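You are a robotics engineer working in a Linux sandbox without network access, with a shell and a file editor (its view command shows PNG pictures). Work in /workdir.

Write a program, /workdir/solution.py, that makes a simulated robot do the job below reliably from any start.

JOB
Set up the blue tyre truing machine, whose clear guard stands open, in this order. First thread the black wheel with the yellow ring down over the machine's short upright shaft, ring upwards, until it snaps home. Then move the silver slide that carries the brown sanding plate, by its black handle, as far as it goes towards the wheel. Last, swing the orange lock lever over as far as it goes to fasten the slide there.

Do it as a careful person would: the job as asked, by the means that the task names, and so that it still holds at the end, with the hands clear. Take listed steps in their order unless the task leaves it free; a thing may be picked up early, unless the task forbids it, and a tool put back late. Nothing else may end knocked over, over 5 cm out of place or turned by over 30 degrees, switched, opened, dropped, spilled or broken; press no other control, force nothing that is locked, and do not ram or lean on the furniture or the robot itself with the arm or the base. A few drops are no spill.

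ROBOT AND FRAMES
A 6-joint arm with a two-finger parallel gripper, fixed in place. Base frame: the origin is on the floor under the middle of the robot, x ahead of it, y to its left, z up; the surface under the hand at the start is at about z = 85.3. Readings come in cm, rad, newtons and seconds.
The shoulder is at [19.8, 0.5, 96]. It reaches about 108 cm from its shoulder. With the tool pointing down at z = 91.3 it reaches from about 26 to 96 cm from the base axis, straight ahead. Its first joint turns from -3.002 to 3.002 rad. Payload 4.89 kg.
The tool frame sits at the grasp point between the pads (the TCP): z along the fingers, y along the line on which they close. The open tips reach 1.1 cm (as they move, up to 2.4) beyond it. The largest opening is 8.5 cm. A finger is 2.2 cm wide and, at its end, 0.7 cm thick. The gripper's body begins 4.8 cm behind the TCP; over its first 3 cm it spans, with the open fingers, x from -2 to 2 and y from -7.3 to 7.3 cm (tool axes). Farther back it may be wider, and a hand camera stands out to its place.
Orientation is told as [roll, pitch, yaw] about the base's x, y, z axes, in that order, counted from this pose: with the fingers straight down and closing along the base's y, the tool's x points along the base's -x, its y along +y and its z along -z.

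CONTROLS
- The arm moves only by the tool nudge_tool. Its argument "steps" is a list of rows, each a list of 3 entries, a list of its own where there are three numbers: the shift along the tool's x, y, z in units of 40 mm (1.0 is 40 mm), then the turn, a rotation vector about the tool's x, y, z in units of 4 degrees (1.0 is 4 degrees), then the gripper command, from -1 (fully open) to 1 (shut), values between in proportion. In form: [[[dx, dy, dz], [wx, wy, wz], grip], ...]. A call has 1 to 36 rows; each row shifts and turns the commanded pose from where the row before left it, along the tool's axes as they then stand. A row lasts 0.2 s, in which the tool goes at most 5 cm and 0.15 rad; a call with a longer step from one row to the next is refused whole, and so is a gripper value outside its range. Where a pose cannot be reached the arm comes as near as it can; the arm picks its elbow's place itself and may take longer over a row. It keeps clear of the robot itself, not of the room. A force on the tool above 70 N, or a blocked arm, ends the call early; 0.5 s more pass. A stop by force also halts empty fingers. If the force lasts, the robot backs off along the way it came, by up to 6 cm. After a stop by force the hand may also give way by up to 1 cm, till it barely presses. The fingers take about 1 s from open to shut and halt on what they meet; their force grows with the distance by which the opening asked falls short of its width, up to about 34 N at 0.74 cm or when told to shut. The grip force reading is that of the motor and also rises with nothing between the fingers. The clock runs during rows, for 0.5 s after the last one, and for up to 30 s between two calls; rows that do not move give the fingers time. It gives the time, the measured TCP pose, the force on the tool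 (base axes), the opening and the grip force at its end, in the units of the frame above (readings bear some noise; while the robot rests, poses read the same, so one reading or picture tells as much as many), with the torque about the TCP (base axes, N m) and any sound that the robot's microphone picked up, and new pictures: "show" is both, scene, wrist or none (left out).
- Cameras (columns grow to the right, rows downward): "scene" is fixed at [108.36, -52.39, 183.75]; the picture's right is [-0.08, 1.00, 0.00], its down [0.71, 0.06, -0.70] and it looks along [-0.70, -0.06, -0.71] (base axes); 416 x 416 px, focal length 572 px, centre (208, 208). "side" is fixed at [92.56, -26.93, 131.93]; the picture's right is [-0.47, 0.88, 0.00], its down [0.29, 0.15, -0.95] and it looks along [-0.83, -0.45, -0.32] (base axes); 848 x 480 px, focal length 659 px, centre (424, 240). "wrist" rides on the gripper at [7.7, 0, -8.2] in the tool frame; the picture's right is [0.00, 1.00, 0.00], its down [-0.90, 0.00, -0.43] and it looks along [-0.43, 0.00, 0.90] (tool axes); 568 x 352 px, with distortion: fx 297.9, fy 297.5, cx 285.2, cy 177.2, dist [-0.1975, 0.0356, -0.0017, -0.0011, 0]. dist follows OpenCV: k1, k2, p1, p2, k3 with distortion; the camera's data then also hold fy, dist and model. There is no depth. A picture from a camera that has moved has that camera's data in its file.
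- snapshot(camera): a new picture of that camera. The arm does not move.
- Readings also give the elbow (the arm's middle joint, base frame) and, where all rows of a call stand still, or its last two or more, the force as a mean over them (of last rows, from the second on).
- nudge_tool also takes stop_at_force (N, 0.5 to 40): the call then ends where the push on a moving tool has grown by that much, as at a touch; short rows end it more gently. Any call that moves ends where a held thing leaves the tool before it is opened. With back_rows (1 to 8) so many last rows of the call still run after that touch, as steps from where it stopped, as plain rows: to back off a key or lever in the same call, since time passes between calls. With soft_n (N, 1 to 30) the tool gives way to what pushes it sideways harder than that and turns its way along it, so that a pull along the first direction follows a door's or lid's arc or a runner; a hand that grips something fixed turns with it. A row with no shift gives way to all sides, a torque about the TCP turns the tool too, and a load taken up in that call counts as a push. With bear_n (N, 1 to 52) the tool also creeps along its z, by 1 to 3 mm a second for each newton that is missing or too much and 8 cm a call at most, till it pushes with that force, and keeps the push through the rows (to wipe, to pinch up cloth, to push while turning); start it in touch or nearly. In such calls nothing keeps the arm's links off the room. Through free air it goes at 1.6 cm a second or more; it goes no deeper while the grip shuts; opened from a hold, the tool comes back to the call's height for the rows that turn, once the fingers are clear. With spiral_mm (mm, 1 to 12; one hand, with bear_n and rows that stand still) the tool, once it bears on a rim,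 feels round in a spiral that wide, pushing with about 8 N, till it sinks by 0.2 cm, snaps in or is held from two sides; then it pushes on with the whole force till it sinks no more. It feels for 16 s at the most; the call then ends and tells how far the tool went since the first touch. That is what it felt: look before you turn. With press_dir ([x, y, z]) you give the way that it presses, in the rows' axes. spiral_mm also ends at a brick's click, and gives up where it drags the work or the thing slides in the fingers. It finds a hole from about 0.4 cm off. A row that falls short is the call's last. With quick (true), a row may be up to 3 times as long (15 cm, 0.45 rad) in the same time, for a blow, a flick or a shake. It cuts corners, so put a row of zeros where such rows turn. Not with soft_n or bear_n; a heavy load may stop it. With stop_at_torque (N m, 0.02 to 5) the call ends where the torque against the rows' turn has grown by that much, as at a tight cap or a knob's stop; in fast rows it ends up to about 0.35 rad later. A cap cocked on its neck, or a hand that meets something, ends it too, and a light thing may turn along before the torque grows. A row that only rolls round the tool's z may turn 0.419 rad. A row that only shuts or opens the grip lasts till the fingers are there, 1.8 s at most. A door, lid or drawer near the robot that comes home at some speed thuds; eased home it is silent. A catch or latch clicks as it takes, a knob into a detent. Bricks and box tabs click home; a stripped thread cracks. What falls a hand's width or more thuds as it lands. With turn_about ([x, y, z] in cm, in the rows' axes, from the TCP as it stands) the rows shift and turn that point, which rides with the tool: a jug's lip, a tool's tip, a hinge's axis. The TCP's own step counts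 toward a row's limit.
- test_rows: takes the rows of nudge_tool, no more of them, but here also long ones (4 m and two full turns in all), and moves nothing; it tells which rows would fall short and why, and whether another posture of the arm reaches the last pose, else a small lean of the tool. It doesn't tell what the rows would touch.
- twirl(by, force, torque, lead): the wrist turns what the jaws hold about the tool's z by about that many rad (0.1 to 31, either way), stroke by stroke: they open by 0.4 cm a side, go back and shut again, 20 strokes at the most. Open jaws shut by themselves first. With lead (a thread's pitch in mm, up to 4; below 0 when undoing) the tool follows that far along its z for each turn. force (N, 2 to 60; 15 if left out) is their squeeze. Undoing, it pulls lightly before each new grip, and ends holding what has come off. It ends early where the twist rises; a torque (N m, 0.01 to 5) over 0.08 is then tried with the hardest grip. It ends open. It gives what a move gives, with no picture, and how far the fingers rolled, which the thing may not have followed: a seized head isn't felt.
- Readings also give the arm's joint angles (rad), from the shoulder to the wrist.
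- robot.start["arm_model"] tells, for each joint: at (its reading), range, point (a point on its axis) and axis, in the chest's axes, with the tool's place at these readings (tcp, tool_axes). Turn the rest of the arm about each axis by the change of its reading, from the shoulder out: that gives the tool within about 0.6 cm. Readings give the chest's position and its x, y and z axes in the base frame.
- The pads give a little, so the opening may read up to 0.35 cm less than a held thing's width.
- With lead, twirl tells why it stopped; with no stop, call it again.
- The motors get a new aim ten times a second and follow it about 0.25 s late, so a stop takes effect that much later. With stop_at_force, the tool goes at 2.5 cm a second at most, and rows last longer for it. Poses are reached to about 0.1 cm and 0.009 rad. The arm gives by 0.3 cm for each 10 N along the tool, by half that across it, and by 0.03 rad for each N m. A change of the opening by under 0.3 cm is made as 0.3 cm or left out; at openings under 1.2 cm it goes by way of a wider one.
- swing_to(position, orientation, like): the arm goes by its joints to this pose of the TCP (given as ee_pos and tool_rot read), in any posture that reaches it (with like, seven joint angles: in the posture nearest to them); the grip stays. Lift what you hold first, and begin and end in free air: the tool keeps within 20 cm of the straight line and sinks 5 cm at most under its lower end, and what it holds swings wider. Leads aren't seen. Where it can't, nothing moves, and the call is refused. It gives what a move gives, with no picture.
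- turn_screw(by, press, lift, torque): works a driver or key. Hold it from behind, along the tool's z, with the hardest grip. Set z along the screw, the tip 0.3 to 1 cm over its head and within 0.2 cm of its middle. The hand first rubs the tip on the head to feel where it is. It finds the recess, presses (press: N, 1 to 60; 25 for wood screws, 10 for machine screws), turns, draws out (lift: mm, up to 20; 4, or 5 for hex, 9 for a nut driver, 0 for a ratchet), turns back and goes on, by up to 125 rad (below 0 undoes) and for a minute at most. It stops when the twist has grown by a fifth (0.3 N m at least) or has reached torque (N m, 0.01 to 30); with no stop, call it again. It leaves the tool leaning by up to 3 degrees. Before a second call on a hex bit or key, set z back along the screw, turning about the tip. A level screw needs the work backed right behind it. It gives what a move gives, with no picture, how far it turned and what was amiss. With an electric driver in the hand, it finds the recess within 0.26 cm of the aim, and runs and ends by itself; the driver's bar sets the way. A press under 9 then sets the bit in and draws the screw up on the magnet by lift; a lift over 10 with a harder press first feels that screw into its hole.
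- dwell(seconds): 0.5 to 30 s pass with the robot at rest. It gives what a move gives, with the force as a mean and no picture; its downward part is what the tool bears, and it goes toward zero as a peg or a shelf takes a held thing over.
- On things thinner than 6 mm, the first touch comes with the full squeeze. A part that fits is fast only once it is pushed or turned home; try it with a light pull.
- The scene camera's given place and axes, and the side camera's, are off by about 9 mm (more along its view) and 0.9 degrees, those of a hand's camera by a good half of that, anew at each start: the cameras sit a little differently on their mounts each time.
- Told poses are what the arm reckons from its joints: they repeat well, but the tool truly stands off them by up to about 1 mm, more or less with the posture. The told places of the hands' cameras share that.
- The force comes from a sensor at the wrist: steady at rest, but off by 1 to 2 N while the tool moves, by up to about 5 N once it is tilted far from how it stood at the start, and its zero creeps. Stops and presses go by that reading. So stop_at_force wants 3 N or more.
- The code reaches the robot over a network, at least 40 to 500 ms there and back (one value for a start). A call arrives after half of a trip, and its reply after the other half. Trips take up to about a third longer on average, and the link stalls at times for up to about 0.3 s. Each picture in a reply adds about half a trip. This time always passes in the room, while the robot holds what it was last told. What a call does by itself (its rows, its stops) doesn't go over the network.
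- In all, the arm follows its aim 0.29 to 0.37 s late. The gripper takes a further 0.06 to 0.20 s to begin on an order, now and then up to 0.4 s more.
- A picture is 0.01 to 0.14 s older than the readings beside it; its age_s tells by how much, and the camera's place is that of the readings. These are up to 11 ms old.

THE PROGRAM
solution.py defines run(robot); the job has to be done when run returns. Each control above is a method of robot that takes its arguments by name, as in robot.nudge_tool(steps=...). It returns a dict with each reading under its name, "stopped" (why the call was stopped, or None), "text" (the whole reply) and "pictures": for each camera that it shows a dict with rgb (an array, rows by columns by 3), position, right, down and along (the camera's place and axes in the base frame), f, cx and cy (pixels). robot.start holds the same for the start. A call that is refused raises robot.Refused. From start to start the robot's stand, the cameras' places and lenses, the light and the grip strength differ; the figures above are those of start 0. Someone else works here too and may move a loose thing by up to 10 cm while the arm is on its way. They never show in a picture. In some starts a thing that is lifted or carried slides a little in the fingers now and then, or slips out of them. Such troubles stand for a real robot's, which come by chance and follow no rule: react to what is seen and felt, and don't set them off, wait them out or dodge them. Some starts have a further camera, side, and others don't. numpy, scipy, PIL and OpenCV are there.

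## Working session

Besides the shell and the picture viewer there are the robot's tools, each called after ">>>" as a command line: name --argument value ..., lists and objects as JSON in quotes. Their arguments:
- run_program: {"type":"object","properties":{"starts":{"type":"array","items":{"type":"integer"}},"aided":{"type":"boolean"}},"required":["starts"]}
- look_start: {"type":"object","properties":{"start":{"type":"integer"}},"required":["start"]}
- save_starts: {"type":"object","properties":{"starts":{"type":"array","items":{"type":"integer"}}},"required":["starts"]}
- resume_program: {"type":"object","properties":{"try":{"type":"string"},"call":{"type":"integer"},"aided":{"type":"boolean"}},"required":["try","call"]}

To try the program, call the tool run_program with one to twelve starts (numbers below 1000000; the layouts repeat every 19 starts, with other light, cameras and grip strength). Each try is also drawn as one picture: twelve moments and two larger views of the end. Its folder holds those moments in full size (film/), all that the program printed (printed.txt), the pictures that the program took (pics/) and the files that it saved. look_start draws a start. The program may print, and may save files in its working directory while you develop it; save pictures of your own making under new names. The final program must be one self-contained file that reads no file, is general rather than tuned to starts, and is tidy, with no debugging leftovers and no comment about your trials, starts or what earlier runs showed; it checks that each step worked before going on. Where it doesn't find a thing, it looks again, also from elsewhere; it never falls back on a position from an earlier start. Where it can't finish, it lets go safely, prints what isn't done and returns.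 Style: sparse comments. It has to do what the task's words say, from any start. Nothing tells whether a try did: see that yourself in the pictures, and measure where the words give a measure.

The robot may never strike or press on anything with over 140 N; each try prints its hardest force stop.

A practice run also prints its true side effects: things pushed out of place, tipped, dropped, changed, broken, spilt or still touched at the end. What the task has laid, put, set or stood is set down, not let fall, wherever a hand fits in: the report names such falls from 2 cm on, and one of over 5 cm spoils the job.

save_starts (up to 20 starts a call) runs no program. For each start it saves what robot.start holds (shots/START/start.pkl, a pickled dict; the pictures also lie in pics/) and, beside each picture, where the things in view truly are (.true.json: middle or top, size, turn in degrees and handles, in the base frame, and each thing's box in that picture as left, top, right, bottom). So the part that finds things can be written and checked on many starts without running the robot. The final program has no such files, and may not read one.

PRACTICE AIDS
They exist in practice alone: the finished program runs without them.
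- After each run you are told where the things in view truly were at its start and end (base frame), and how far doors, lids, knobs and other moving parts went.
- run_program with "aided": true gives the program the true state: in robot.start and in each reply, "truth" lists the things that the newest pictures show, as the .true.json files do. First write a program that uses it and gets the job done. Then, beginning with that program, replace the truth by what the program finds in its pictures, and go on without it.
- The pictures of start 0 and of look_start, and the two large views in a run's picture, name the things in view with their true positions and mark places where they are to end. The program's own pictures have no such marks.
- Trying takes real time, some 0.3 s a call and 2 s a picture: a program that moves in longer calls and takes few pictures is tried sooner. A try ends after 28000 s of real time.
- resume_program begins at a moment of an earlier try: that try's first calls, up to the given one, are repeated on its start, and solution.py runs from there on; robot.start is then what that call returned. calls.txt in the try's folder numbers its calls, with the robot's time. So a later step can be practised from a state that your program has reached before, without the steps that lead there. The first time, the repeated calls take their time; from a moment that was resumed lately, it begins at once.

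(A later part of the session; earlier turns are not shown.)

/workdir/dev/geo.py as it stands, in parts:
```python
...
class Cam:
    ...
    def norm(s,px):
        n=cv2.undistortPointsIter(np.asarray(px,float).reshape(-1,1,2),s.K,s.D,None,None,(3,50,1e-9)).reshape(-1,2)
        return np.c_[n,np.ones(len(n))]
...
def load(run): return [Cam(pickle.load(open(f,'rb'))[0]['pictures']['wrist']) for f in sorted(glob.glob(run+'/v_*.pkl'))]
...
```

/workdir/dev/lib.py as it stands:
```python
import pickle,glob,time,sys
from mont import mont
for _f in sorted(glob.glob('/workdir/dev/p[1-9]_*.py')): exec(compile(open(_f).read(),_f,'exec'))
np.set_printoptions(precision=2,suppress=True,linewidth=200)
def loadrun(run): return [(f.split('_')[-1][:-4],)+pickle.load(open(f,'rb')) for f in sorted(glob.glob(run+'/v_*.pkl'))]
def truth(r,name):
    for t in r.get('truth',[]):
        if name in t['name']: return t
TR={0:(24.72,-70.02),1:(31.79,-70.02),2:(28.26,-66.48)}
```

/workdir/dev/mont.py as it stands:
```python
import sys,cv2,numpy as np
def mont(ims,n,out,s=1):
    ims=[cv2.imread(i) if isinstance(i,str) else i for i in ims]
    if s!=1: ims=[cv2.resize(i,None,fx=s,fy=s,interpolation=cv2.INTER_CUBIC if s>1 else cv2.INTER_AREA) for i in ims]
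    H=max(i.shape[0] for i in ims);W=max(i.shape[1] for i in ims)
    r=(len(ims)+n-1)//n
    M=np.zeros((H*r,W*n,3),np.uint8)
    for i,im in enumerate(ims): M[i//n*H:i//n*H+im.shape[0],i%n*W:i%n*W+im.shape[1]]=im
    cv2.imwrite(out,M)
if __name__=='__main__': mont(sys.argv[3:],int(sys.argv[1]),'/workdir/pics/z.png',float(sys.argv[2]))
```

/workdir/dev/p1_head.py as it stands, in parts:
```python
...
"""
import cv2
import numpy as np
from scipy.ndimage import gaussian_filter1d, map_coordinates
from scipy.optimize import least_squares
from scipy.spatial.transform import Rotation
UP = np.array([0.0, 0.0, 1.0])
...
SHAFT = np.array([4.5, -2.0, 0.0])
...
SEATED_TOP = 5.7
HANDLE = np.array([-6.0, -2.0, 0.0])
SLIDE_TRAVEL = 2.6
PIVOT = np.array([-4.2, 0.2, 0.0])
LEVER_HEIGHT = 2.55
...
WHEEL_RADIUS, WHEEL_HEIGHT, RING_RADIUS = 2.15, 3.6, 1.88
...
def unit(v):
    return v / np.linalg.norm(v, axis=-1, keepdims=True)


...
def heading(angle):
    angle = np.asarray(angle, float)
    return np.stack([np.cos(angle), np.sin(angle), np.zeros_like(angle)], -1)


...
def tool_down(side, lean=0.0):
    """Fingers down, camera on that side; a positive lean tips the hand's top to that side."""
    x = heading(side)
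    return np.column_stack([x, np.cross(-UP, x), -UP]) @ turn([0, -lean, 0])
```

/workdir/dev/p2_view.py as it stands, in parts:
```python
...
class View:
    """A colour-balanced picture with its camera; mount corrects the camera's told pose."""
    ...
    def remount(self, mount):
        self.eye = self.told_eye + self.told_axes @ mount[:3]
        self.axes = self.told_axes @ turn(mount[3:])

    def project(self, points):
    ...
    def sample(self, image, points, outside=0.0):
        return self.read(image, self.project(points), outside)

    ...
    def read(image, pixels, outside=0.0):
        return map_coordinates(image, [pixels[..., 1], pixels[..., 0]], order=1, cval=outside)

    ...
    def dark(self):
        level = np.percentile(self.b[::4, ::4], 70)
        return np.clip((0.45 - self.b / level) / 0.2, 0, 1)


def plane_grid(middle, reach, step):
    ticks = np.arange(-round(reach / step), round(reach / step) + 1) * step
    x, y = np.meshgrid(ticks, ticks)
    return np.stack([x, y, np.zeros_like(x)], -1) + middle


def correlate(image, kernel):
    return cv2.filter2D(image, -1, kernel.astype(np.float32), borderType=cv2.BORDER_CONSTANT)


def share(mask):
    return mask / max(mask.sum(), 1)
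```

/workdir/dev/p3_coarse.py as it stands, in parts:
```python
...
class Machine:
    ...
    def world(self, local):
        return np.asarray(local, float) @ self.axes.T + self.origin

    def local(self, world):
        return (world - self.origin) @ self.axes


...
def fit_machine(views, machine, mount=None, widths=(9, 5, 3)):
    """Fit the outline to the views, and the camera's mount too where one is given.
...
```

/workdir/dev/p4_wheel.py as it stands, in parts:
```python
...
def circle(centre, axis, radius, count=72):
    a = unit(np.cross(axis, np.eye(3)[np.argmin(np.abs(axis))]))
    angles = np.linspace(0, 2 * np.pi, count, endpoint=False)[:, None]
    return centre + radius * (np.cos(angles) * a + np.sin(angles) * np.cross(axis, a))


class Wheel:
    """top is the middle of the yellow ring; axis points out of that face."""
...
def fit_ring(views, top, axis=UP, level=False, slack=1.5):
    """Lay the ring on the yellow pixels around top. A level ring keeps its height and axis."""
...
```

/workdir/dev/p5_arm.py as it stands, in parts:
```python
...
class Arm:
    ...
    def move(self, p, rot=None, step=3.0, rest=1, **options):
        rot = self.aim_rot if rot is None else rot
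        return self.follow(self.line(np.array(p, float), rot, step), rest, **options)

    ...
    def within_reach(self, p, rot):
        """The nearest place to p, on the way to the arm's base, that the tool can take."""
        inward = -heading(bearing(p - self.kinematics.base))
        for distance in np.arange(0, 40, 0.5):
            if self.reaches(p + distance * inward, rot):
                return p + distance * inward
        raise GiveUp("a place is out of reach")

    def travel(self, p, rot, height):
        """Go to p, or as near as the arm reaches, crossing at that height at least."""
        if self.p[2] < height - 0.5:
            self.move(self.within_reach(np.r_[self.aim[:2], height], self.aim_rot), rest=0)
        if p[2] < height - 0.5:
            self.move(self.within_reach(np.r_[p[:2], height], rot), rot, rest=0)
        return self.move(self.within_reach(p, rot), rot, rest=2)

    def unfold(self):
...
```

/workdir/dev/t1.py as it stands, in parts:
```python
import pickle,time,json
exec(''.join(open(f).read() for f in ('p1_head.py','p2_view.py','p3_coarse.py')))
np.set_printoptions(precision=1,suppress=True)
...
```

View /workdir/pics/z.png

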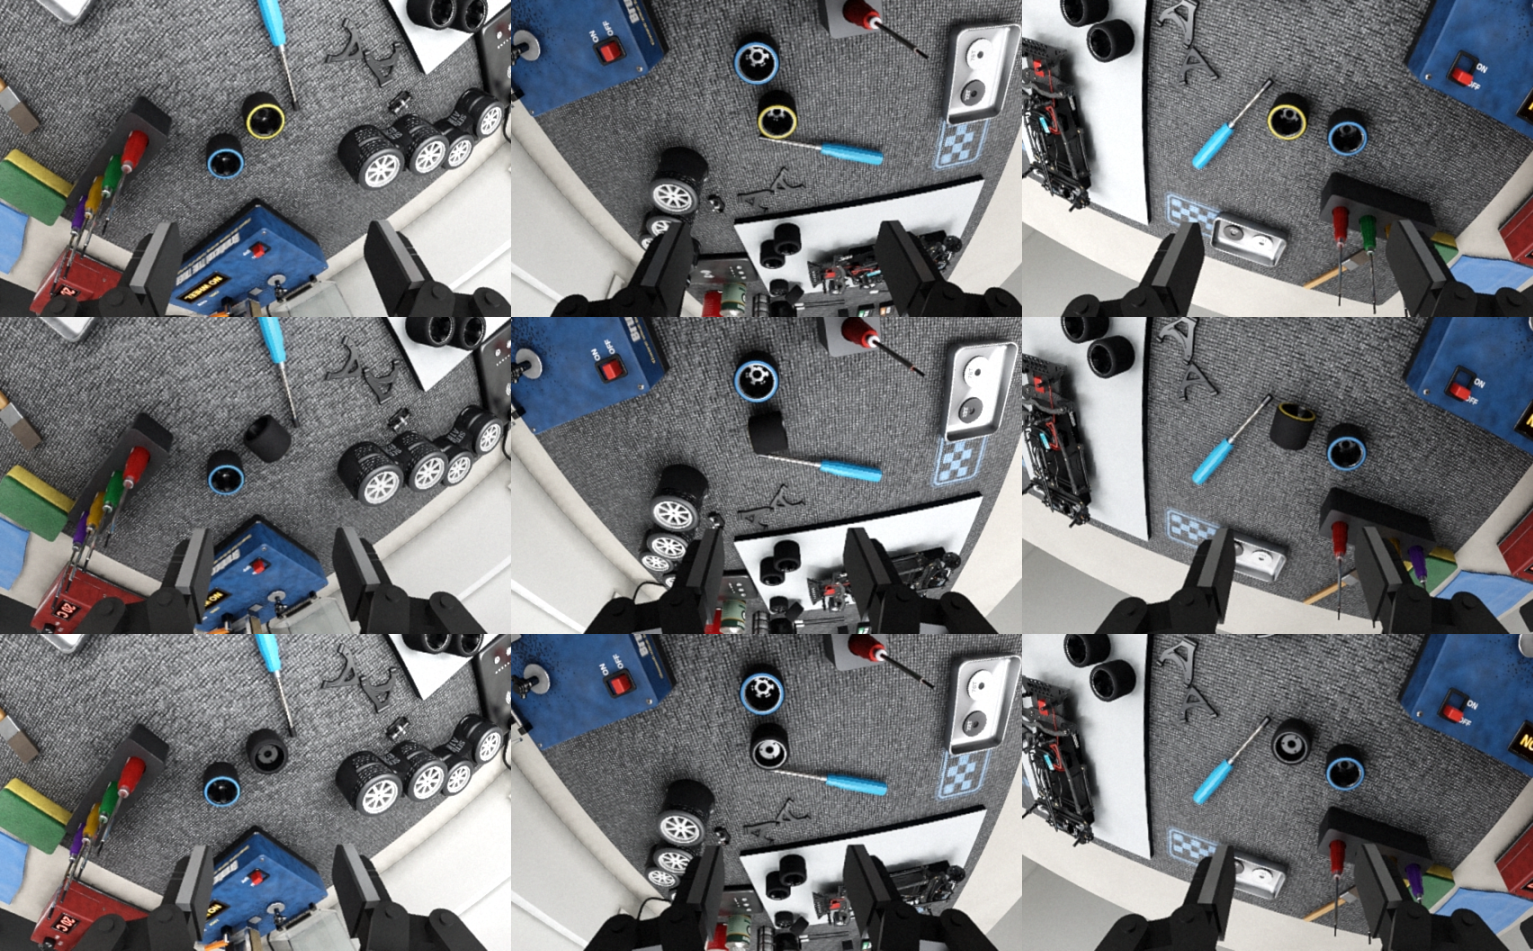

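View /workdir/runs/018_start0/film.png

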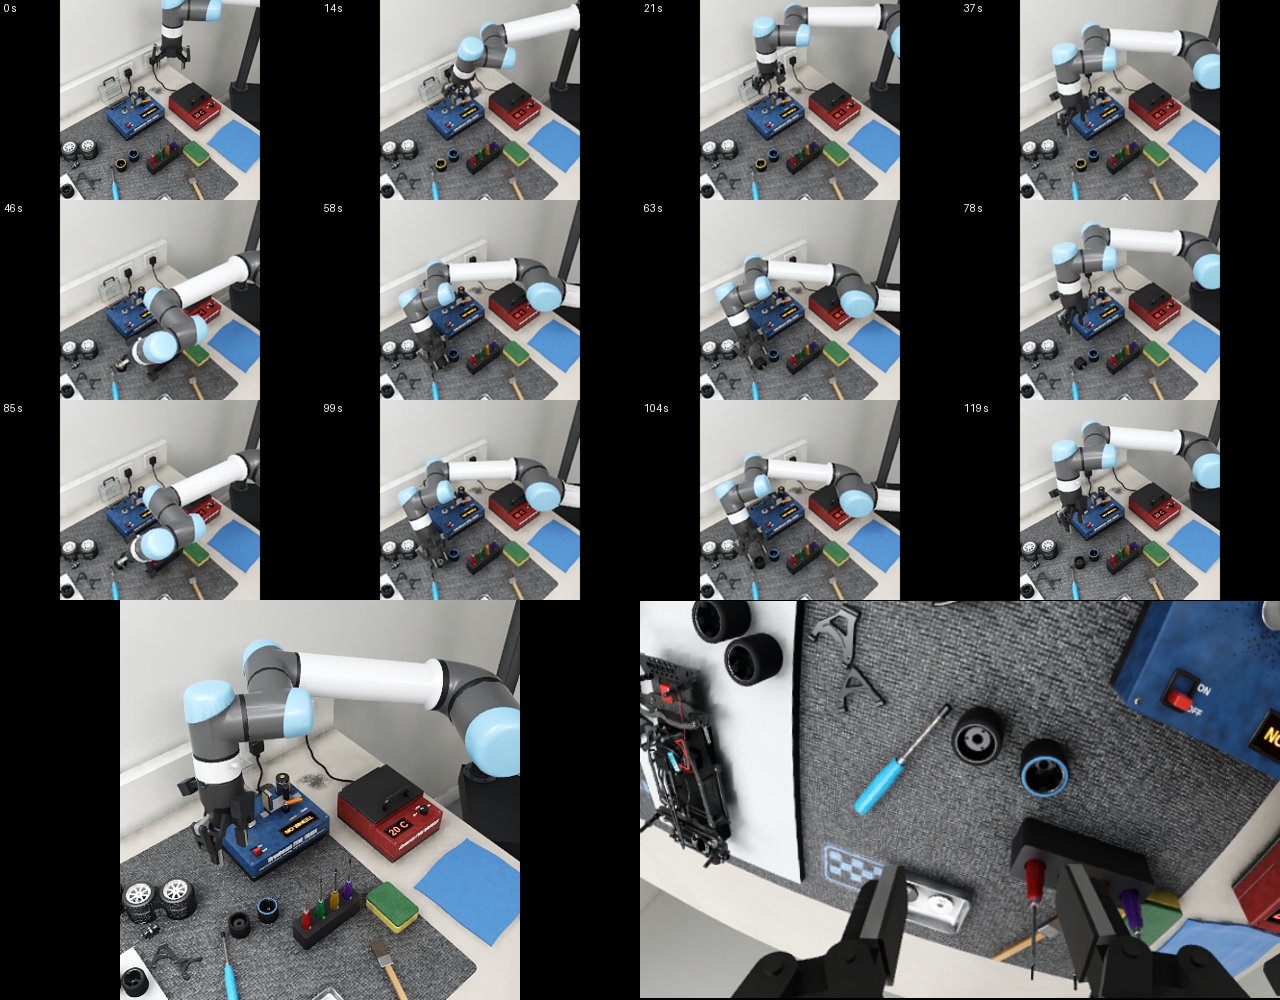

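```bash
cd /workdir; cat runs/017_start71/log.txt | sed -n '/> thread/,$p' | cut -c1-190; ls runs/017_start71/pics/*wrist.png | tail -8; cd runs/017_start71/pics; python3 /workdir/dev/mont.py 2 1.2 $(ls *wrist.png | tail -4)
```

```text
  > thread ()
    > held_wheel ()
      #22 snapshot {'camera': 'wrist'} 
      > refit ( )
        = fit_machine (M([ 28.29 -66.49  91.56] -45.0) None [0.])
      < refit False
      = fit_ring W(top [ 54.51 -68.67  88.7 ] ax [-0.02 -0.01  1.  ] seen 1.00)
    < held_wheel W(top [ 54.51 -68.67  88.7 ] ax [-0.02 -0.01  1.  ] seen 1.00)
    > bring ( W(top [ 54.51 -68.67  88.7 ] ax [-0.02 -0.01  1.  ] seen 1.00) 7.00)
    < bring ([ 29.95 -71.04 101.61] R(side 45 lean -0))
    #23 39.1 3  [54.47, -68.59, 92.14] F [0.7, 0.5, -0.4] w 4.32   
    #24 40.6 4  [54.51, -68.64, 101.46] F [-0.2, 0.5, 0.2] w 4.32   
    #25 43.5 11  [29.88, -70.96, 101.47] F [-0.52, 0.07, 0.15] w 4.32   
    > held_wheel ()
      #26 snapshot {'camera': 'wrist'} 
      > refit ( )
        = fit_machine (M([ 28.32 -66.51  91.56] -45.0) [] [0.82])
      < refit True
      = fit_ring W(top [ 29.92 -71.02 102.  ] ax [-0.02 -0.01  1.  ] seen 1.00)
    < held_wheel W(top [ 29.92 -71.02 102.  ] ax [-0.02 -0.01  1.  ] seen 1.00)
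    > bring ( W(top [ 29.92 -71.02 102.  ] ax [-0.02 -0.01  1.  ] seen 1.00) 3.50)
    < bring ([ 29.99 -71.1   98.12] R(side 45 lean -0))
    #27 45.2 3  [29.91, -71.04, 98.03] F [0.1, 0.0, 0.7] w 4.32   
    #28 46.3 2  [30.01, -70.99, 98.04] F [-0.3, -0.3, 0.8] w 4.32   
    #29 47.4 2  [30.03, -71.11, 98.13] F [0.1, 0.0, 0.7] w 4.32   
    > held_wheel ()
      #30 snapshot {'camera': 'wrist'} 
      > refit ( )
        = fit_machine (M([ 28.31 -66.47  91.58] -44.9) [] [0.76])
      < refit True
      = fit_ring W(top [ 30.03 -71.15  98.64] ax [-0.02 -0.    1.  ] seen 1.00)
    < held_wheel W(top [ 30.03 -71.15  98.64] ax [-0.02 -0.    1.  ] seen 1.00)
    > bring ( W(top [ 30.03 -71.15  98.64] ax [-0.02 -0.    1.  ] seen 1.00) 3.50)
    < bring ([ 30.01 -71.05  98.16] R(side 45 lean -0))
    #31 50.7 16 {'stop_at_force': 5} [30.04, -71.1, 96.84] F [0.0, 0.2, 1.5] w 4.32 stopped in row 12: the force on the tool changed by as much as was asked; the commanded pose now lies on t
    #32 53.4 10 {'bear_n': 25} [30.08, -71.06, 96.72] F [0.6, 5.65, 21.05] w 4.32  ['heard: snap'] 
    #33 55.9 3  [30.08, -71.06, 96.72] F [-0.3, 0.39, 1.27] w 5.48   
    #34 57.8 6  [29.98, -71.11, 101.42] F [0.4, 0.1, 0.0] w 5.52   
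  < thread True
> push_slide ()
  #35 58.7 1  [29.98, -71.12, 102.58] F [0.0, 0.2, 0.1] w 5.52   
  #36 60.6 6  [22.63, -63.69, 102.63] F [0.0, 0.51, 0.24] w 5.48   
  #37 62.3 3  [22.64, -63.69, 102.63] F [0.21, 0.03, 0.34] w 3.0   
  #38 snapshot {'camera': 'wrist'} 
  > refit ( )
    = fit_machine (M([ 28.3  -66.47  91.56] -44.8) [] [0.77])
  < refit True
  #39 63.6 2  [22.76, -63.74, 100.09] F [0.0, 0.5, 1.2] w 3.0   
  #40 66.1 9 {'stop_at_force': 6} [22.74, -63.79, 97.24] F [0.4, 0.2, 1.0] w 3.0   
  #41 68.0 3  [22.73, -63.77, 97.25] F [-0.41, 0.7, 1.07] w 1.6   
  #42 70.5 9 {'stop_at_force': 12} [24.15, -65.18, 97.26] F [-1.7, 1.2, 0.7] w 1.6   
  #43 71.8 3  [24.25, -65.24, 97.25] F [-2.16, 0.87, 0.43] w 1.6   
  #44 73.0 3  [24.34, -65.33, 97.25] F [-2.46, 0.52, 0.68] w 1.6   
  #45 74.3 3  [24.34, -65.33, 97.25] F [-2.09, 0.04, 0.78] w 1.6   
  #46 75.6 3  [24.39, -65.43, 97.24] F [-2.56, 0.32, 0.75] w 1.6   
  #47 76.9 3  [24.45, -65.48, 97.25] F [-3.45, 1.22, 0.66] w 1.6   
  #48 78.2 3  [24.46, -65.49, 97.25] F [-4.33, 2.24, 0.77] w 1.6   
  #49 79.5 3  [24.46, -65.49, 97.25] F [-5.49, 5.75, 1.05] w 1.6   
  #50 80.8 3  [24.46, -65.5, 97.25] F [-5.58, 5.96, 1.11] w 1.6   
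  #51 82.2 3  [24.46, -65.5, 97.25] F [-8.89, 8.91, 1.38] w 1.6   
  #52 84.3 3  [24.46, -65.49, 97.25] F [-0.7, 0.18, 0.49] w 2.84   
  #53 86.0 5  [24.72, -65.69, 102.59] F [0.4, 0.0, 0.1] w 2.84   
> swing_lever ()
  #54 snapshot {'camera': 'wrist'} 
  > refit ( )
    = fit_machine (M([ 28.32 -66.47  91.57] -44.8) [] [0.78])
  < refit True
  #55 89.0 11  [24.45, -60.86, 102.48] F [0.5, -0.4, 0.4] w 2.84   
  #56 90.5 3  [24.45, -60.86, 102.48] F [0.25, -0.23, 0.49] w 2.24   
  #57 91.8 3  [24.46, -60.9, 99.5] F [0.3, -0.1, 0.7] w 2.24   
  #58 92.9 2  [24.28, -60.7, 99.58] F [0.1, -0.1, 0.8] w 2.24   
  #59 94.0 2  [24.29, -60.7, 99.57] F [-0.1, 0.0, 0.5] w 2.24   
  #60 96.9 11 {'stop_at_force': 6} [24.29, -60.65, 95.78] F [0.0, 0.0, 0.2] w 2.24   
  #61 98.4 3  [24.29, -60.64, 95.78] F [0.13, 0.31, 0.45] w 1.32   
  #62 102.1 15 {'stop_at_force': 12} [27.61, -61.15, 95.8] F [-0.8, 0.9, 0.5] w 1.36   
  #63 103.4 3  [27.61, -61.22, 95.8] F [-1.05, 1.99, 0.12] w 1.36   
  #64 104.7 3  [27.72, -61.27, 95.79] F [-1.1, 0.74, 0.09] w 1.36   
  #65 106.0 3  [27.73, -61.37, 95.81] F [-0.91, 2.78, 0.15] w 1.36   
  #66 107.3 3  [27.72, -61.38, 95.81] F [-4.02, 2.66, 0.95] w 1.4   
  #67 108.6 3  [27.7, -61.4, 95.81] F [-6.22, 5.0, 1.44] w 1.44   
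  #68 110.7 3  [27.72, -61.45, 95.81] F [-0.2, 0.91, 0.59] w 2.56   
  #69 112.6 6  [27.88, -61.5, 102.77] F [0.1, 0.6, 0.0] w 2.56   
#70 113.5 1  [27.79, -61.51, 105.51] F [0.7, 0.3, 0.0] w 2.56   
#71 115.0 4  [29.14, -65.79, 106.53] F [0.33, 0.28, 0.87] w 2.56   
#72 snapshot {'camera': 'wrist'} 
runs/017_start71/pics/015_wrist.png
runs/017_start71/pics/020_wrist.png
runs/017_start71/pics/028_wrist.png
runs/017_start71/pics/033_wrist.png
runs/017_start71/pics/037_wrist.png
runs/017_start71/pics/048_wrist.png
runs/017_start71/pics/068_wrist.png
runs/017_start71/pics/091_wrist.png
```

View /workdir/pics/z.png

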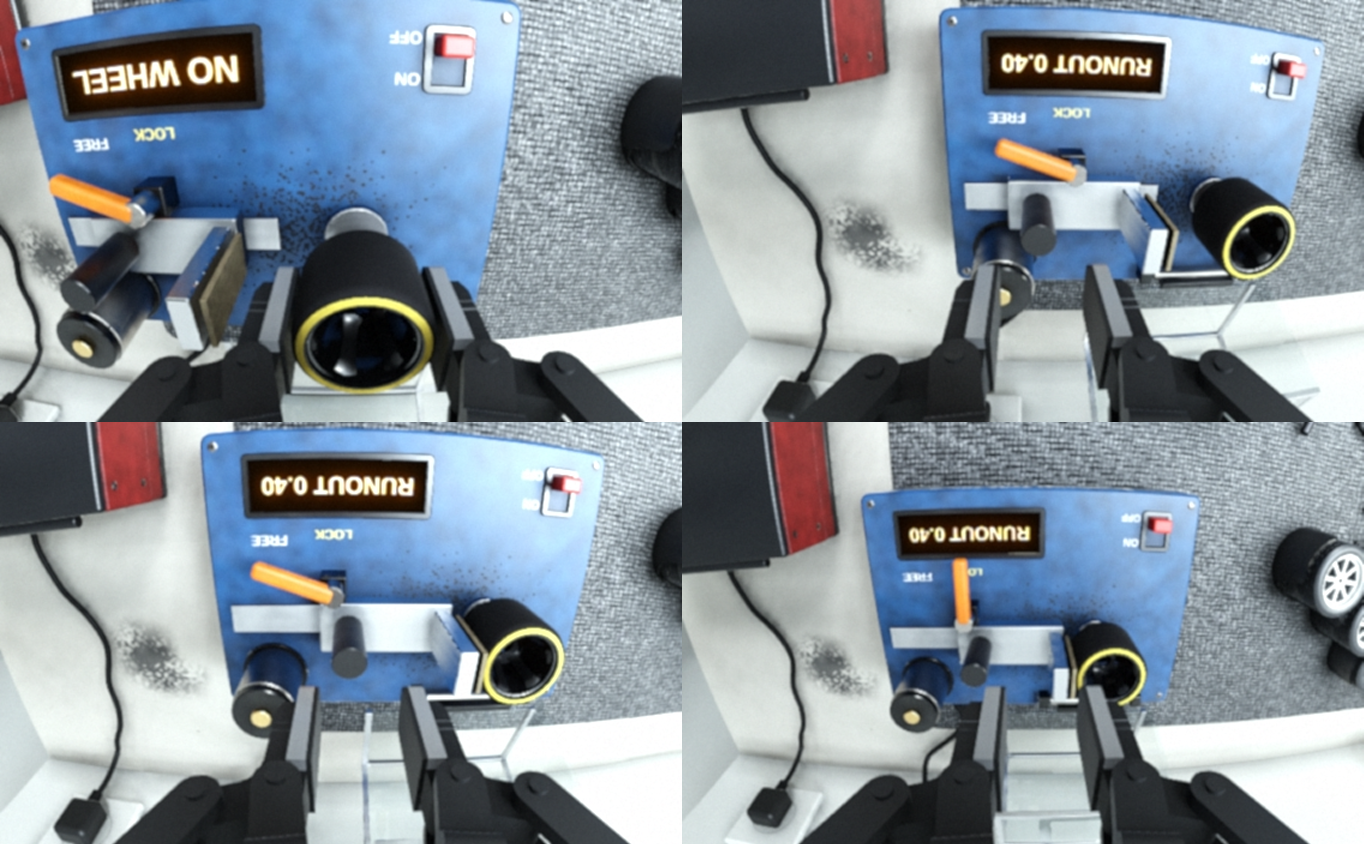

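```bash
cd /workdir; cat runs/017_start71/pics/091_wrist.json; echo; cat > dev/p4a_gauges.py <<'EOF'
EOF
rm dev/p4a_gauges.py
python3 - <<'EOF'
s=open('/workdir/dev/p3_coarse.py').read()
s=s.rstrip('\n')+'''


def display_text(view, machine):
    """The display's lettering as a unit vector, so that two readings can be compared."""
    x, y = np.meshgrid(np.linspace(-8, 0, 80), np.linspace(4.5, 5.9, 14))
    text = view.sample(view.r, machine.world(np.stack([x, y, np.zeros_like(x)], -1)))
    text = gaussian_filter1d(text.mean(0), 1.5)
    return unit(text - gaussian_filter1d(text, 8) + 1e-9)


def slide_offset(view, machine):
    """How far the slide's handle stands from its rear stop, or None where it is not seen."""
    offsets = np.arange(-1.0, SLIDE_TRAVEL + 1.0, 0.04)
    foot = HANDLE + offsets[:, None, None] * [1, 0, 0] + np.linspace(1.8, 3.0, 7)[:, None] * UP
    across = unit(np.cross([0, 1, 0], machine.local(view.eye) - foot))
    shade = [view.sample(np.log(view.g + 20), machine.world(foot + k * across)).mean(1)
             for k in (-1.05, -0.55, 0.55, 1.05)]
    contrast = gaussian_filter1d(shade[0] - shade[1] - shade[2] + shade[3], 3)
    return offsets[np.argmax(contrast)] if contrast.max() > 0.6 else None


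def lever_angle(view, machine):
    """The lock lever's bearing in the machine's frame, or None where it is not seen."""
    angles = np.radians(np.arange(60, 191, 0.5))
    arm = PIVOT + LEVER_HEIGHT * UP + np.linspace(1.8, 3.4, 9)[:, None, None] * heading(angles)
    orange = gaussian_filter1d(view.sample(view.orange(), machine.world(arm)).mean(0), 10)
    return angles[np.argmax(orange)] if orange.max() > 0.25 else None


'''
open('/workdir/dev/p3_coarse.py','w').write(s)
EOF
cat > dev/t5.py <<'EOF'
from lib import *
import json,re
from PIL import Image
def pic(f):
    d=json.load(open(f[:-4]+'.json')); d['rgb']=np.array(Image.open(f).convert('RGB')); return d
for run in sorted(glob.glob('/workdir/runs/01[67]_start*')):
    fs=sorted(glob.glob(run+'/pics/*wrist.png'))
    V=[View(pic(f)) for f in fs]
    L=open(run+'/log.txt').read()
    m=re.findall(r'fit_machine \(M\(\[(.*?)\] (.*?)\)',L)[1]
    M=Machine([float(x) for x in m[0].split()],np.radians(float(m[1])))
    M,mount,ag=fit_machine(V[1:6],M,np.zeros(6),(18,10,5,3))
    out=[];ref=display_text(V[5],M)
    for v in [V[5]]+V[-4:]:
        v.remount(mount); m2,_,a=fit_machine([v],M)
        s=slide_offset(v,m2); l=lever_angle(v,m2)
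        out.append(f"{display_text(v,m2)@ref:5.2f} {s if s is None else round(s,2)} {l if l is None else round(np.degrees(l))}")
    w=fit_ring([V[-3]],M.world(SHAFT+SEATED_TOP*UP),level=True); w2=fit_ring([V[-3]],M.world(SHAFT+SEATED_TOP*UP)); w3=fit_ring([V[-1]],M.world(SHAFT+SEATED_TOP*UP))
    print(run.split('start')[-1].ljust(6),' | '.join(out),'|',M.local(w.top)[:2],M.local(w2.top),round(w2.seen,2),M.local(w3.top),round(w3.seen,2))
EOF
cd dev; python3 t5.py
```

```text
{"position": [34.61, -60.31, 114.59], "right": [0.708, -0.7062, 0.0037], "down": [-0.6378, -0.6371, 0.4327], "along": [-0.3032, -0.3087, -0.9015], "f": 297.9, "cx": 285.2, "cy": 177.2, "fy": 297.5, "dist": [-0.1975, 0.0356, -0.0017, -0.0011, 0], "model": "radial", "age_s": 0.047}
10      1.00 0.0 162 |  1.00 -1.0 162 |  0.22 0.0 161 |  0.24 2.6 161 |  0.17 2.6 90 | [ 4.52 -2.03] [ 4.55 -2.05  5.65] 1.0 [ 4.32 -1.79  6.16] 0.71
11      1.00 0.0 162 |  1.00 -0.8 162 |  0.19 0.0 161 |  0.22 2.6 161 |  0.23 2.6 90 | [ 4.51 -2.02] [ 4.56 -2.05  5.63] 1.0 [ 4.44 -2.    5.71] 0.85
12      0.99 0.0 161 |  0.99 -0.8 162 |  0.21 0.0 161 |  0.22 2.6 161 |  0.18 2.6 90 | [ 4.52 -2.02] [ 4.49 -2.    5.74] 1.0 [ 4.46 -2.04  5.72] 0.75
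13      1.00 0.04 162 |  0.99 -0.72 162 |  0.19 0.0 162 |  0.19 2.6 161 |  0.21 2.6 90 | [ 4.52 -1.99] [ 4.49 -1.97  5.73] 1.0 [ 4.27 -1.67  6.29] 0.72
2       0.99 0.04 162 |  1.00 -0.84 162 |  0.28 0.0 164 |  0.24 2.6 161 |  0.24 2.6 90 | [ 4.52 -2.02] [ 4.47 -1.98  5.75] 1.0 [ 4.42 -1.89  5.94] 0.72
3       1.00 0.0 162 |  1.00 -0.6 161 |  0.18 0.0 161 |  0.20 2.6 161 |  0.19 2.6 90 | [ 4.49 -1.98] [ 4.49 -1.98  5.69] 1.0 [ 4.33 -1.77  6.18] 0.73
4       0.99 0.0 162 |  0.99 -0.76 162 |  0.23 0.0 162 |  0.25 2.6 161 |  0.19 2.6 90 | [ 4.52 -2.03] [ 4.56 -2.06  5.63] 1.0 [ 4.39 -1.84  5.98] 0.73
5       1.00 0.0 162 |  1.00 -1.0 162 |  0.22 0.0 161 |  0.26 2.6 161 |  0.23 2.6 90 | [ 4.52 -1.99] [ 4.52 -1.99  5.68] 1.0 [ 4.35 -1.82  6.05] 0.69
6       1.00 0.0 162 |  0.99 -0.88 161 |  0.18 0.0 162 |  0.21 2.6 161 |  0.16 2.6 90 | [ 4.52 -1.97] [ 4.44 -1.94  5.75] 0.96 [ 4.41 -1.87  5.97] 0.67
7       1.00 0.0 161 |  0.99 -0.72 162 |  0.20 0.0 161 |  0.21 2.6 161 |  0.20 2.6 90 | [ 4.51 -1.95] [ 4.56 -1.98  5.63] 1.0 [ 4.48 -2.04  5.67] 0.93
8       1.00 0.0 162 |  0.99 -0.72 162 |  0.24 0.0 162 |  0.24 2.6 161 |  0.26 2.6 90 | [ 4.55 -2.07] [ 4.53 -2.06  5.72] 1.0 [ 4.37 -1.91  5.99] 0.68
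9       1.00 0.0 162 |  1.00 -0.84 161 |  0.23 -0.04 161 |  0.24 2.56 161 |  0.24 2.6 90 | [ 4.5  -2.01] [ 4.51 -2.02  5.68] 1.0 [ 3.96 -1.19  7.31] 0.66
104729  1.00 0.0 162 |  1.00 -0.76 162 |  0.25 0.0 162 |  0.24 2.6 161 |  0.25 2.6 90 | [ 4.51 -2.  ] [ 4.53 -2.02  5.66] 1.0 [ 4.36 -1.85  6.01] 0.69
2024    1.00 0.0 162 |  0.99 -0.8 161 |  0.18 0.0 162 |  0.17 2.56 161 |  0.20 2.6 90 | [ 4.52 -2.  ] [ 4.6  -2.06  5.58] 1.0 [ 4.1  -1.41  6.92] 0.62
333333  1.00 0.0 162 |  1.00 -0.72 162 |  0.19 0.0 161 |  0.21 2.6 161 |  0.16 2.6 90 | [ 4.52 -1.98] [ 4.57 -2.02  5.62] 1.0 [ 4.43 -1.94  5.9 ] 0.75
557     1.00 0.0 162 |  0.99 -0.8 162 |  0.20 0.0 162 |  0.22 2.6 162 |  0.21 2.6 90 | [ 4.47 -2.04] [ 4.48 -2.04  5.68] 1.0 [ 4.32 -1.8   6.22] 0.73
654321  1.00 0.0 162 |  0.99 -0.72 162 |  0.22 0.0 161 |  0.23 2.6 161 |  0.20 2.6 90 | [ 4.5  -1.98] [ 4.51 -1.98  5.68] 1.0 [ 4.37 -1.89  5.93] 0.75
71      1.00 0.0 162 |  1.00 -0.72 162 |  0.23 0.0 161 |  0.25 2.6 161 |  0.22 2.6 90 | [ 4.53 -1.99] [ 4.53 -1.99  5.69] 1.0 [ 4.18 -1.51  6.61] 0.69
8128    1.00 0.0 162 |  0.99 0.32 161 |  0.29 0.0 162 |  0.21 2.6 161 |  0.22 2.6 90 | [ 4.52 -1.96] [ 4.58 -2.01  5.6 ] 1.0 [ 4.48 -1.97  5.8 ] 0.8
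90210   1.00 0.0 162 |  1.00 -0.76 162 |  0.19 0.0 161 |  0.18 2.6 161 |  0.20 2.6 90 | [ 4.53 -2.04] [ 4.53 -2.04  5.69] 1.0 [ 4.35 -1.81  6.11] 0.69
```

```bash
cd /workdir/dev; mkdir -p v1 && cp p[1-6]_*.py v1/
python3 - <<'EOF'
import re
def sub(f,a,b,n=1):
    s=open(f).read(); assert a in s,(f,a); open(f,'w').write(s.replace(a,b) if n==0 else s.replace(a,b,n))
sub('p1_head.py','import cv2\n','from functools import cached_property\n\nimport cv2\n')
sub('p1_head.py','import least_squares','import least_squares, minimize')
for c in ('blue','yellow','orange','red','dark'):
    sub('p2_view.py',f'    def {c}(self):',f'    @cached_property\n    def {c}(self):')
for f in ('p3_coarse.py','p4_wheel.py'):
    s=open(f).read(); s=re.sub(r'view\.(blue|yellow|orange|red|dark)\(\)',r'view.\1',s); open(f,'w').write(s)
sub('p2_view.py','''        return np.clip((0.45 - self.b / level) / 0.2, 0, 1)
''','''        return np.clip((0.45 - self.b / level) / 0.2, 0, 1)

    @cached_property
    def black(self):
        grey = cv2.medianBlur(self.rgb.max(2), 5)
        return np.clip((0.62 - grey / np.median(grey)) / 0.2, 0, 1)

    @cached_property
    def busy(self):
        top, low = self.rgb.max(2), self.rgb.min(2)
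        return np.maximum(self.black, np.clip(((top - low) / (top + 30) - 0.25) / 0.15, 0, 1))
''')
sub('p5_arm.py','''        if self.p[2] < height - 0.5:
            self.move(self.within_reach(np.r_[self.aim[:2], height], self.aim_rot), rest=0)
        if p[2] < height - 0.5:
            self.move(self.within_reach(np.r_[p[:2], height], rot), rot, rest=0)
        return self.move(self.within_reach(p, rot), rot, rest=2)
''','''        legs = [(np.r_[q[:2], height], r, 0) for q, r in ((self.aim, self.aim_rot), (p, rot))
                if q[2] < height - 0.5] + [(p, rot, 2)]
        return all(self.move(self.within_reach(q, r), r, rest=rest) for q, r, rest in legs)
''')
EOF
cat > t6.py <<'EOF'
from lib import *
ims=[]
for k in range(3):
    R,mount,o,yaw=pickle.load(open(f'/workdir/runs/018_start0/s_{k}.pkl','rb'))
    for r in R:
        v=View(r['pictures']['wrist'],mount)
        ims.append((np.dstack([v.black,v.busy,np.maximum(v.yellow,v.black)])*255).astype(np.uint8))
mont(ims,3,'/workdir/pics/z.png',0.8)
EOF
python3 t6.py
```

```text
(no output)
```

View /workdir/pics/z.png

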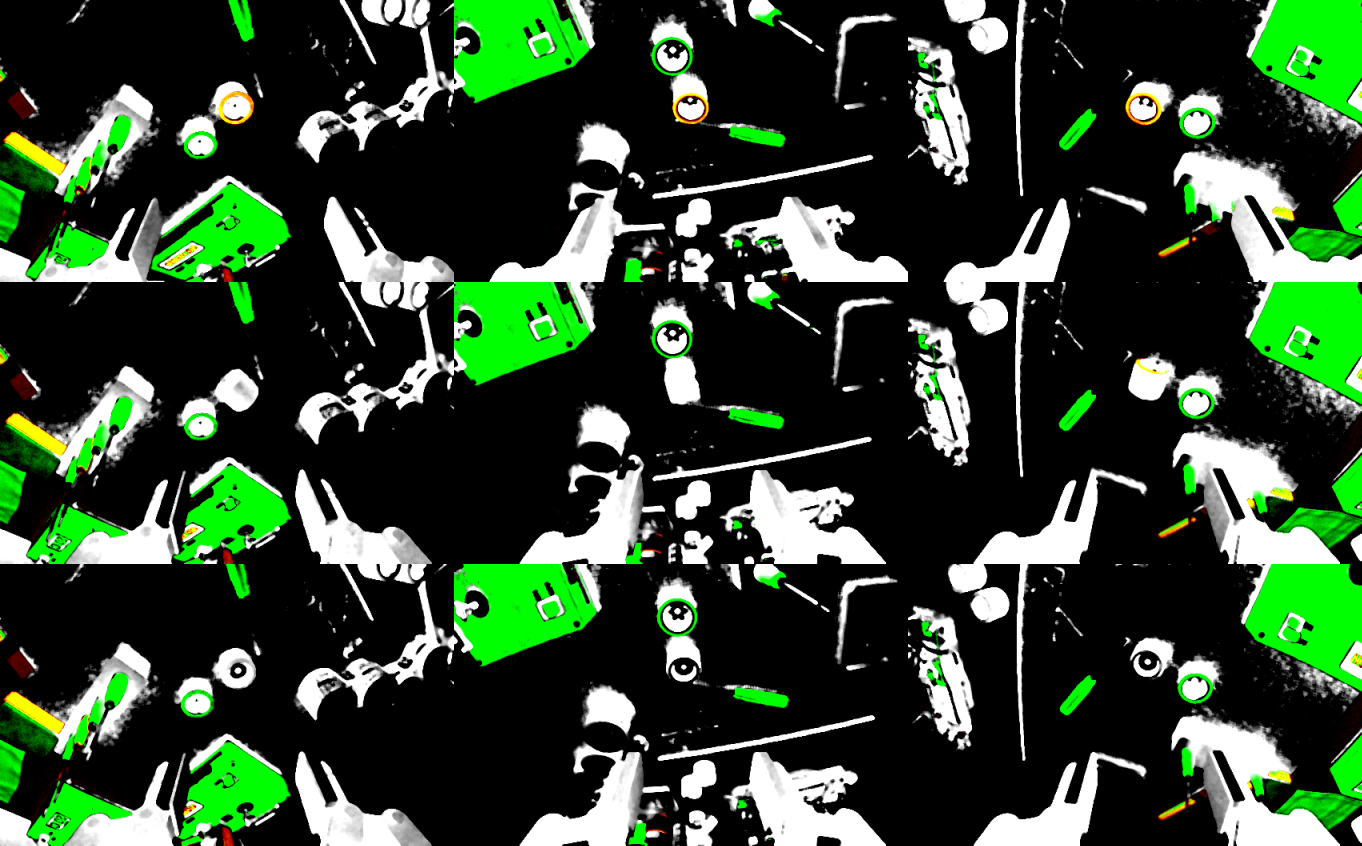

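```bash
cd /workdir/dev
python3 - <<'EOF'
def sub(f,a,b,n=1):
    s=open(f).read(); assert a in s,(f,a); open(f,'w').write(s.replace(a,b) if n==0 else s.replace(a,b,n))
sub('p2_view.py','''        grey = cv2.medianBlur(self.rgb.max(2), 5)
        return np.clip((0.62 - grey / np.median(grey)) / 0.2, 0, 1)
''','''        grey = cv2.medianBlur(self.rgb.max(2).clip(0, 255).astype(np.uint8), 5)
        ground = np.maximum(cv2.medianBlur(grey, 131), 0.7 * np.percentile(grey, 40))
        return np.clip((0.65 - grey / ground) / 0.2, 0, 1).astype(np.float32)
''')
s=open('p4_wheel.py').read().rstrip('\n')
s+='''


def in_all(views, quality, points):
    """How far the points look so in every view that shows them."""
    return np.min([view.sample(getattr(view, quality), points, 1.0) for view in views], axis=0)


def spot_body(views, earlier, middle, reach, vacated):
    """Best match of a black thing of the wheel's size that was not there before: (score, middle)."""
    step = 0.25
    grid = plane_grid(middle, reach, step)
    radius = np.linalg.norm(plane_grid(np.zeros(3), 4, step), axis=-1)
    now = in_all(views, "solid", grid)
    before = in_all(earlier, "solid", grid) * (np.linalg.norm(grid - vacated, axis=-1) > 4)
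    score = (correlate(now * (1 - before), share(radius < 1.9))
             - 0.5 * correlate(now, share((radius > 3.2) & (radius < 4))))
    peak = np.unravel_index(np.argmax(score), score.shape)
    return float(score[peak]), grid[peak]


def fit_body(views, middle, floor):
    """Lay the outline of a wheel that lies, or stands ring down, on the black patch at middle."""
    def pose(x, lying):
        axis = heading(x[2]) if lying else -UP
        height = WHEEL_RADIUS if lying else WHEEL_HEIGHT / 2
        return Wheel(np.r_[middle[:2] + x[:2], floor + height] + axis * WHEEL_HEIGHT / 2, axis)

    def misfit(x, lying):
        wheel, total = pose(x, lying), 0.0
        rims = np.vstack([circle(end, wheel.axis, WHEEL_RADIUS, 24) for end in (wheel.top, wheel.foot)])
        for view in views:
            mask = np.zeros(view.r.shape, np.uint8)
            hull = cv2.convexHull(np.int32(16 * view.project(rims).clip(-1e4, 1e4)))
            cv2.fillConvexPoly(mask, hull, 1, shift=4)
            total += (0.5 - view.solid[mask > 0]).sum()
        return total

    fits = []
    for angle, lying in [(0, False)] + [(a, True) for a in np.radians(np.arange(0, 180, 30))]:
        simplex = np.array([0, 0, angle]) + 0.4 * np.eye(4, 3)
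        fit = minimize(misfit, simplex[3], (lying,), "Nelder-Mead",
                       options=dict(initial_simplex=simplex, maxfev=70))
        fits.append((fit.fun, pose(fit.x, lying)))
    wheel = min(fits, key=lambda fit: fit[0])[1]
    ends = [sum(view.sample(cv2.dilate(view.yellow, np.ones((7, 7))),
                            circle(end, wheel.axis, RING_RADIUS)).mean() for view in views)
            for end in (wheel.top, wheel.foot)]
    return wheel if ends[0] >= ends[1] else Wheel(wheel.foot, -wheel.axis)


# ---------------------------------------------------------------- room for the hand

def block(middle, half, step):
    ticks = [np.linspace(m - h, m + h, int(2 * h / step) + 2) for m, h in zip(middle, half)]
    return np.stack(np.meshgrid(*ticks), -1).reshape(-1, 3)


HAND = np.vstack([block([0, 3.7, -0.5], [1.3, 0.7, 2.5], 0.7),
                  block([0, -3.7, -0.5], [1.3, 0.7, 2.5], 0.7),
                  block([0, 0, -6], [2.2, 6.8, 2.3], 1.6),
                  block([7.7, 0, -9.5], [3, 3, 2], 1.6),
                  block([0, 0, -16], [4.5, 4.5, 7], 3.0)])

# Lower and upper corners: box, switch, slide with motor and lever, shaft, guard, wall.
MACHINE_PARTS = np.array([[[-11.3, -8.3, -9], [11.3, 8.3, 0.1]], [[6.5, 3.7, 0], [9.5, 7.5, 2]],
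                          [[-9.5, -8, 0], [0, 2.2, 6.4]], [[3.3, -3.2, 0], [5.7, -0.8, 2]],
                          [[-3, -16, 0], [10, -7, 12.5]], [[-99, -99, -9], [99, -23, 99]]])


def crowding(p, rot, views, machine, wheel):
    """The share of the hand that would meet the machine, the bench or other things."""
    points = p + HAND @ rot.T
    local = machine.local(points)
    within = ((local[:, None] > MACHINE_PARTS[:, 0]) & (local[:, None] < MACHINE_PARTS[:, 1]))
    height = points[:, 2] - machine.bench
    probes = np.column_stack([points[:, :2], machine.bench + np.where(height < 4.5, 2.0, 7.5)])
    foreign = (~within[:, 0, :2].all(1) & (height < 18)
               & (np.linalg.norm((points - wheel.middle)[:, :2], axis=1) > 3.0))
    return np.mean(4 * (within.all(2).any(1) | (height < 0)) + foreign * in_all(views, "busy", probes))


'''
open('p4_wheel.py','w').write(s)
sub('p2_view.py','''    @cached_property
    def busy(self):''','''    @cached_property
    def solid(self):
        """Black, with small holes such as a wheel's hub filled in."""
        holes = binary_fill_holes(self.black > 0.5)
        return np.maximum(self.black, holes.astype(np.float32))

    @cached_property
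    def busy(self):''')
sub('p1_head.py','import gaussian_filter1d','import binary_fill_holes, gaussian_filter1d')
EOF
cat > t7.py <<'EOF'
from lib import *
S=[]
for k in range(3):
    R,mount,o,yaw=pickle.load(open(f'/workdir/runs/018_start0/s_{k}.pkl','rb'))
    S.append([View(r['pictures']['wrist'],mount) for r in R]); M=Machine(o,yaw)
home=np.array([50.9,-72.1,87.1])
for k in (1,2):
    t=time.time()
    sc,mid=spot_body(S[k],S[0],np.r_[home[:2],M.bench+2],22,home); w=fit_body(S[k],mid,M.bench)
    print(sc,mid,w.middle,w.axis,time.time()-t)
W=Wheel(home+1.8*UP,UP)
for lean in (0,20,35):
    print(lean,np.array([100*crowding(W.top-.5*UP,tool_down(M.front+a,np.radians(lean)),S[0],M,W) for a in np.radians(np.arange(0,360,30))]))
mont([(np.dstack([v.solid,v.busy,np.maximum(v.yellow,v.black)])*255).astype(np.uint8) for v in S[2]],3,'/workdir/pics/z.png',0.8)
EOF
python3 t7.py
```

```text
0.9126462936401367 [ 50.15 -72.85  87.1 ] [ 50.   -72.62  86.9 ] [-0. -0. -1.] 0.8407964706420898
0.42386549711227417 [ 48.9 -72.6  87.1] [ 49.46 -72.94  86.9 ] [-0. -0. -1.] 0.7543902397155762
0 [1.74 0.8  0.   0.   0.   0.   1.74 0.8  0.   0.   0.   0.  ]
20 [1.41 0.67 0.39 0.   0.   0.   1.5  1.05 0.   0.   0.   0.07]
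35 [1.56 1.39 1.19 0.   4.16 4.58 1.61 2.12 0.   0.06 0.12 0.5 ]
```

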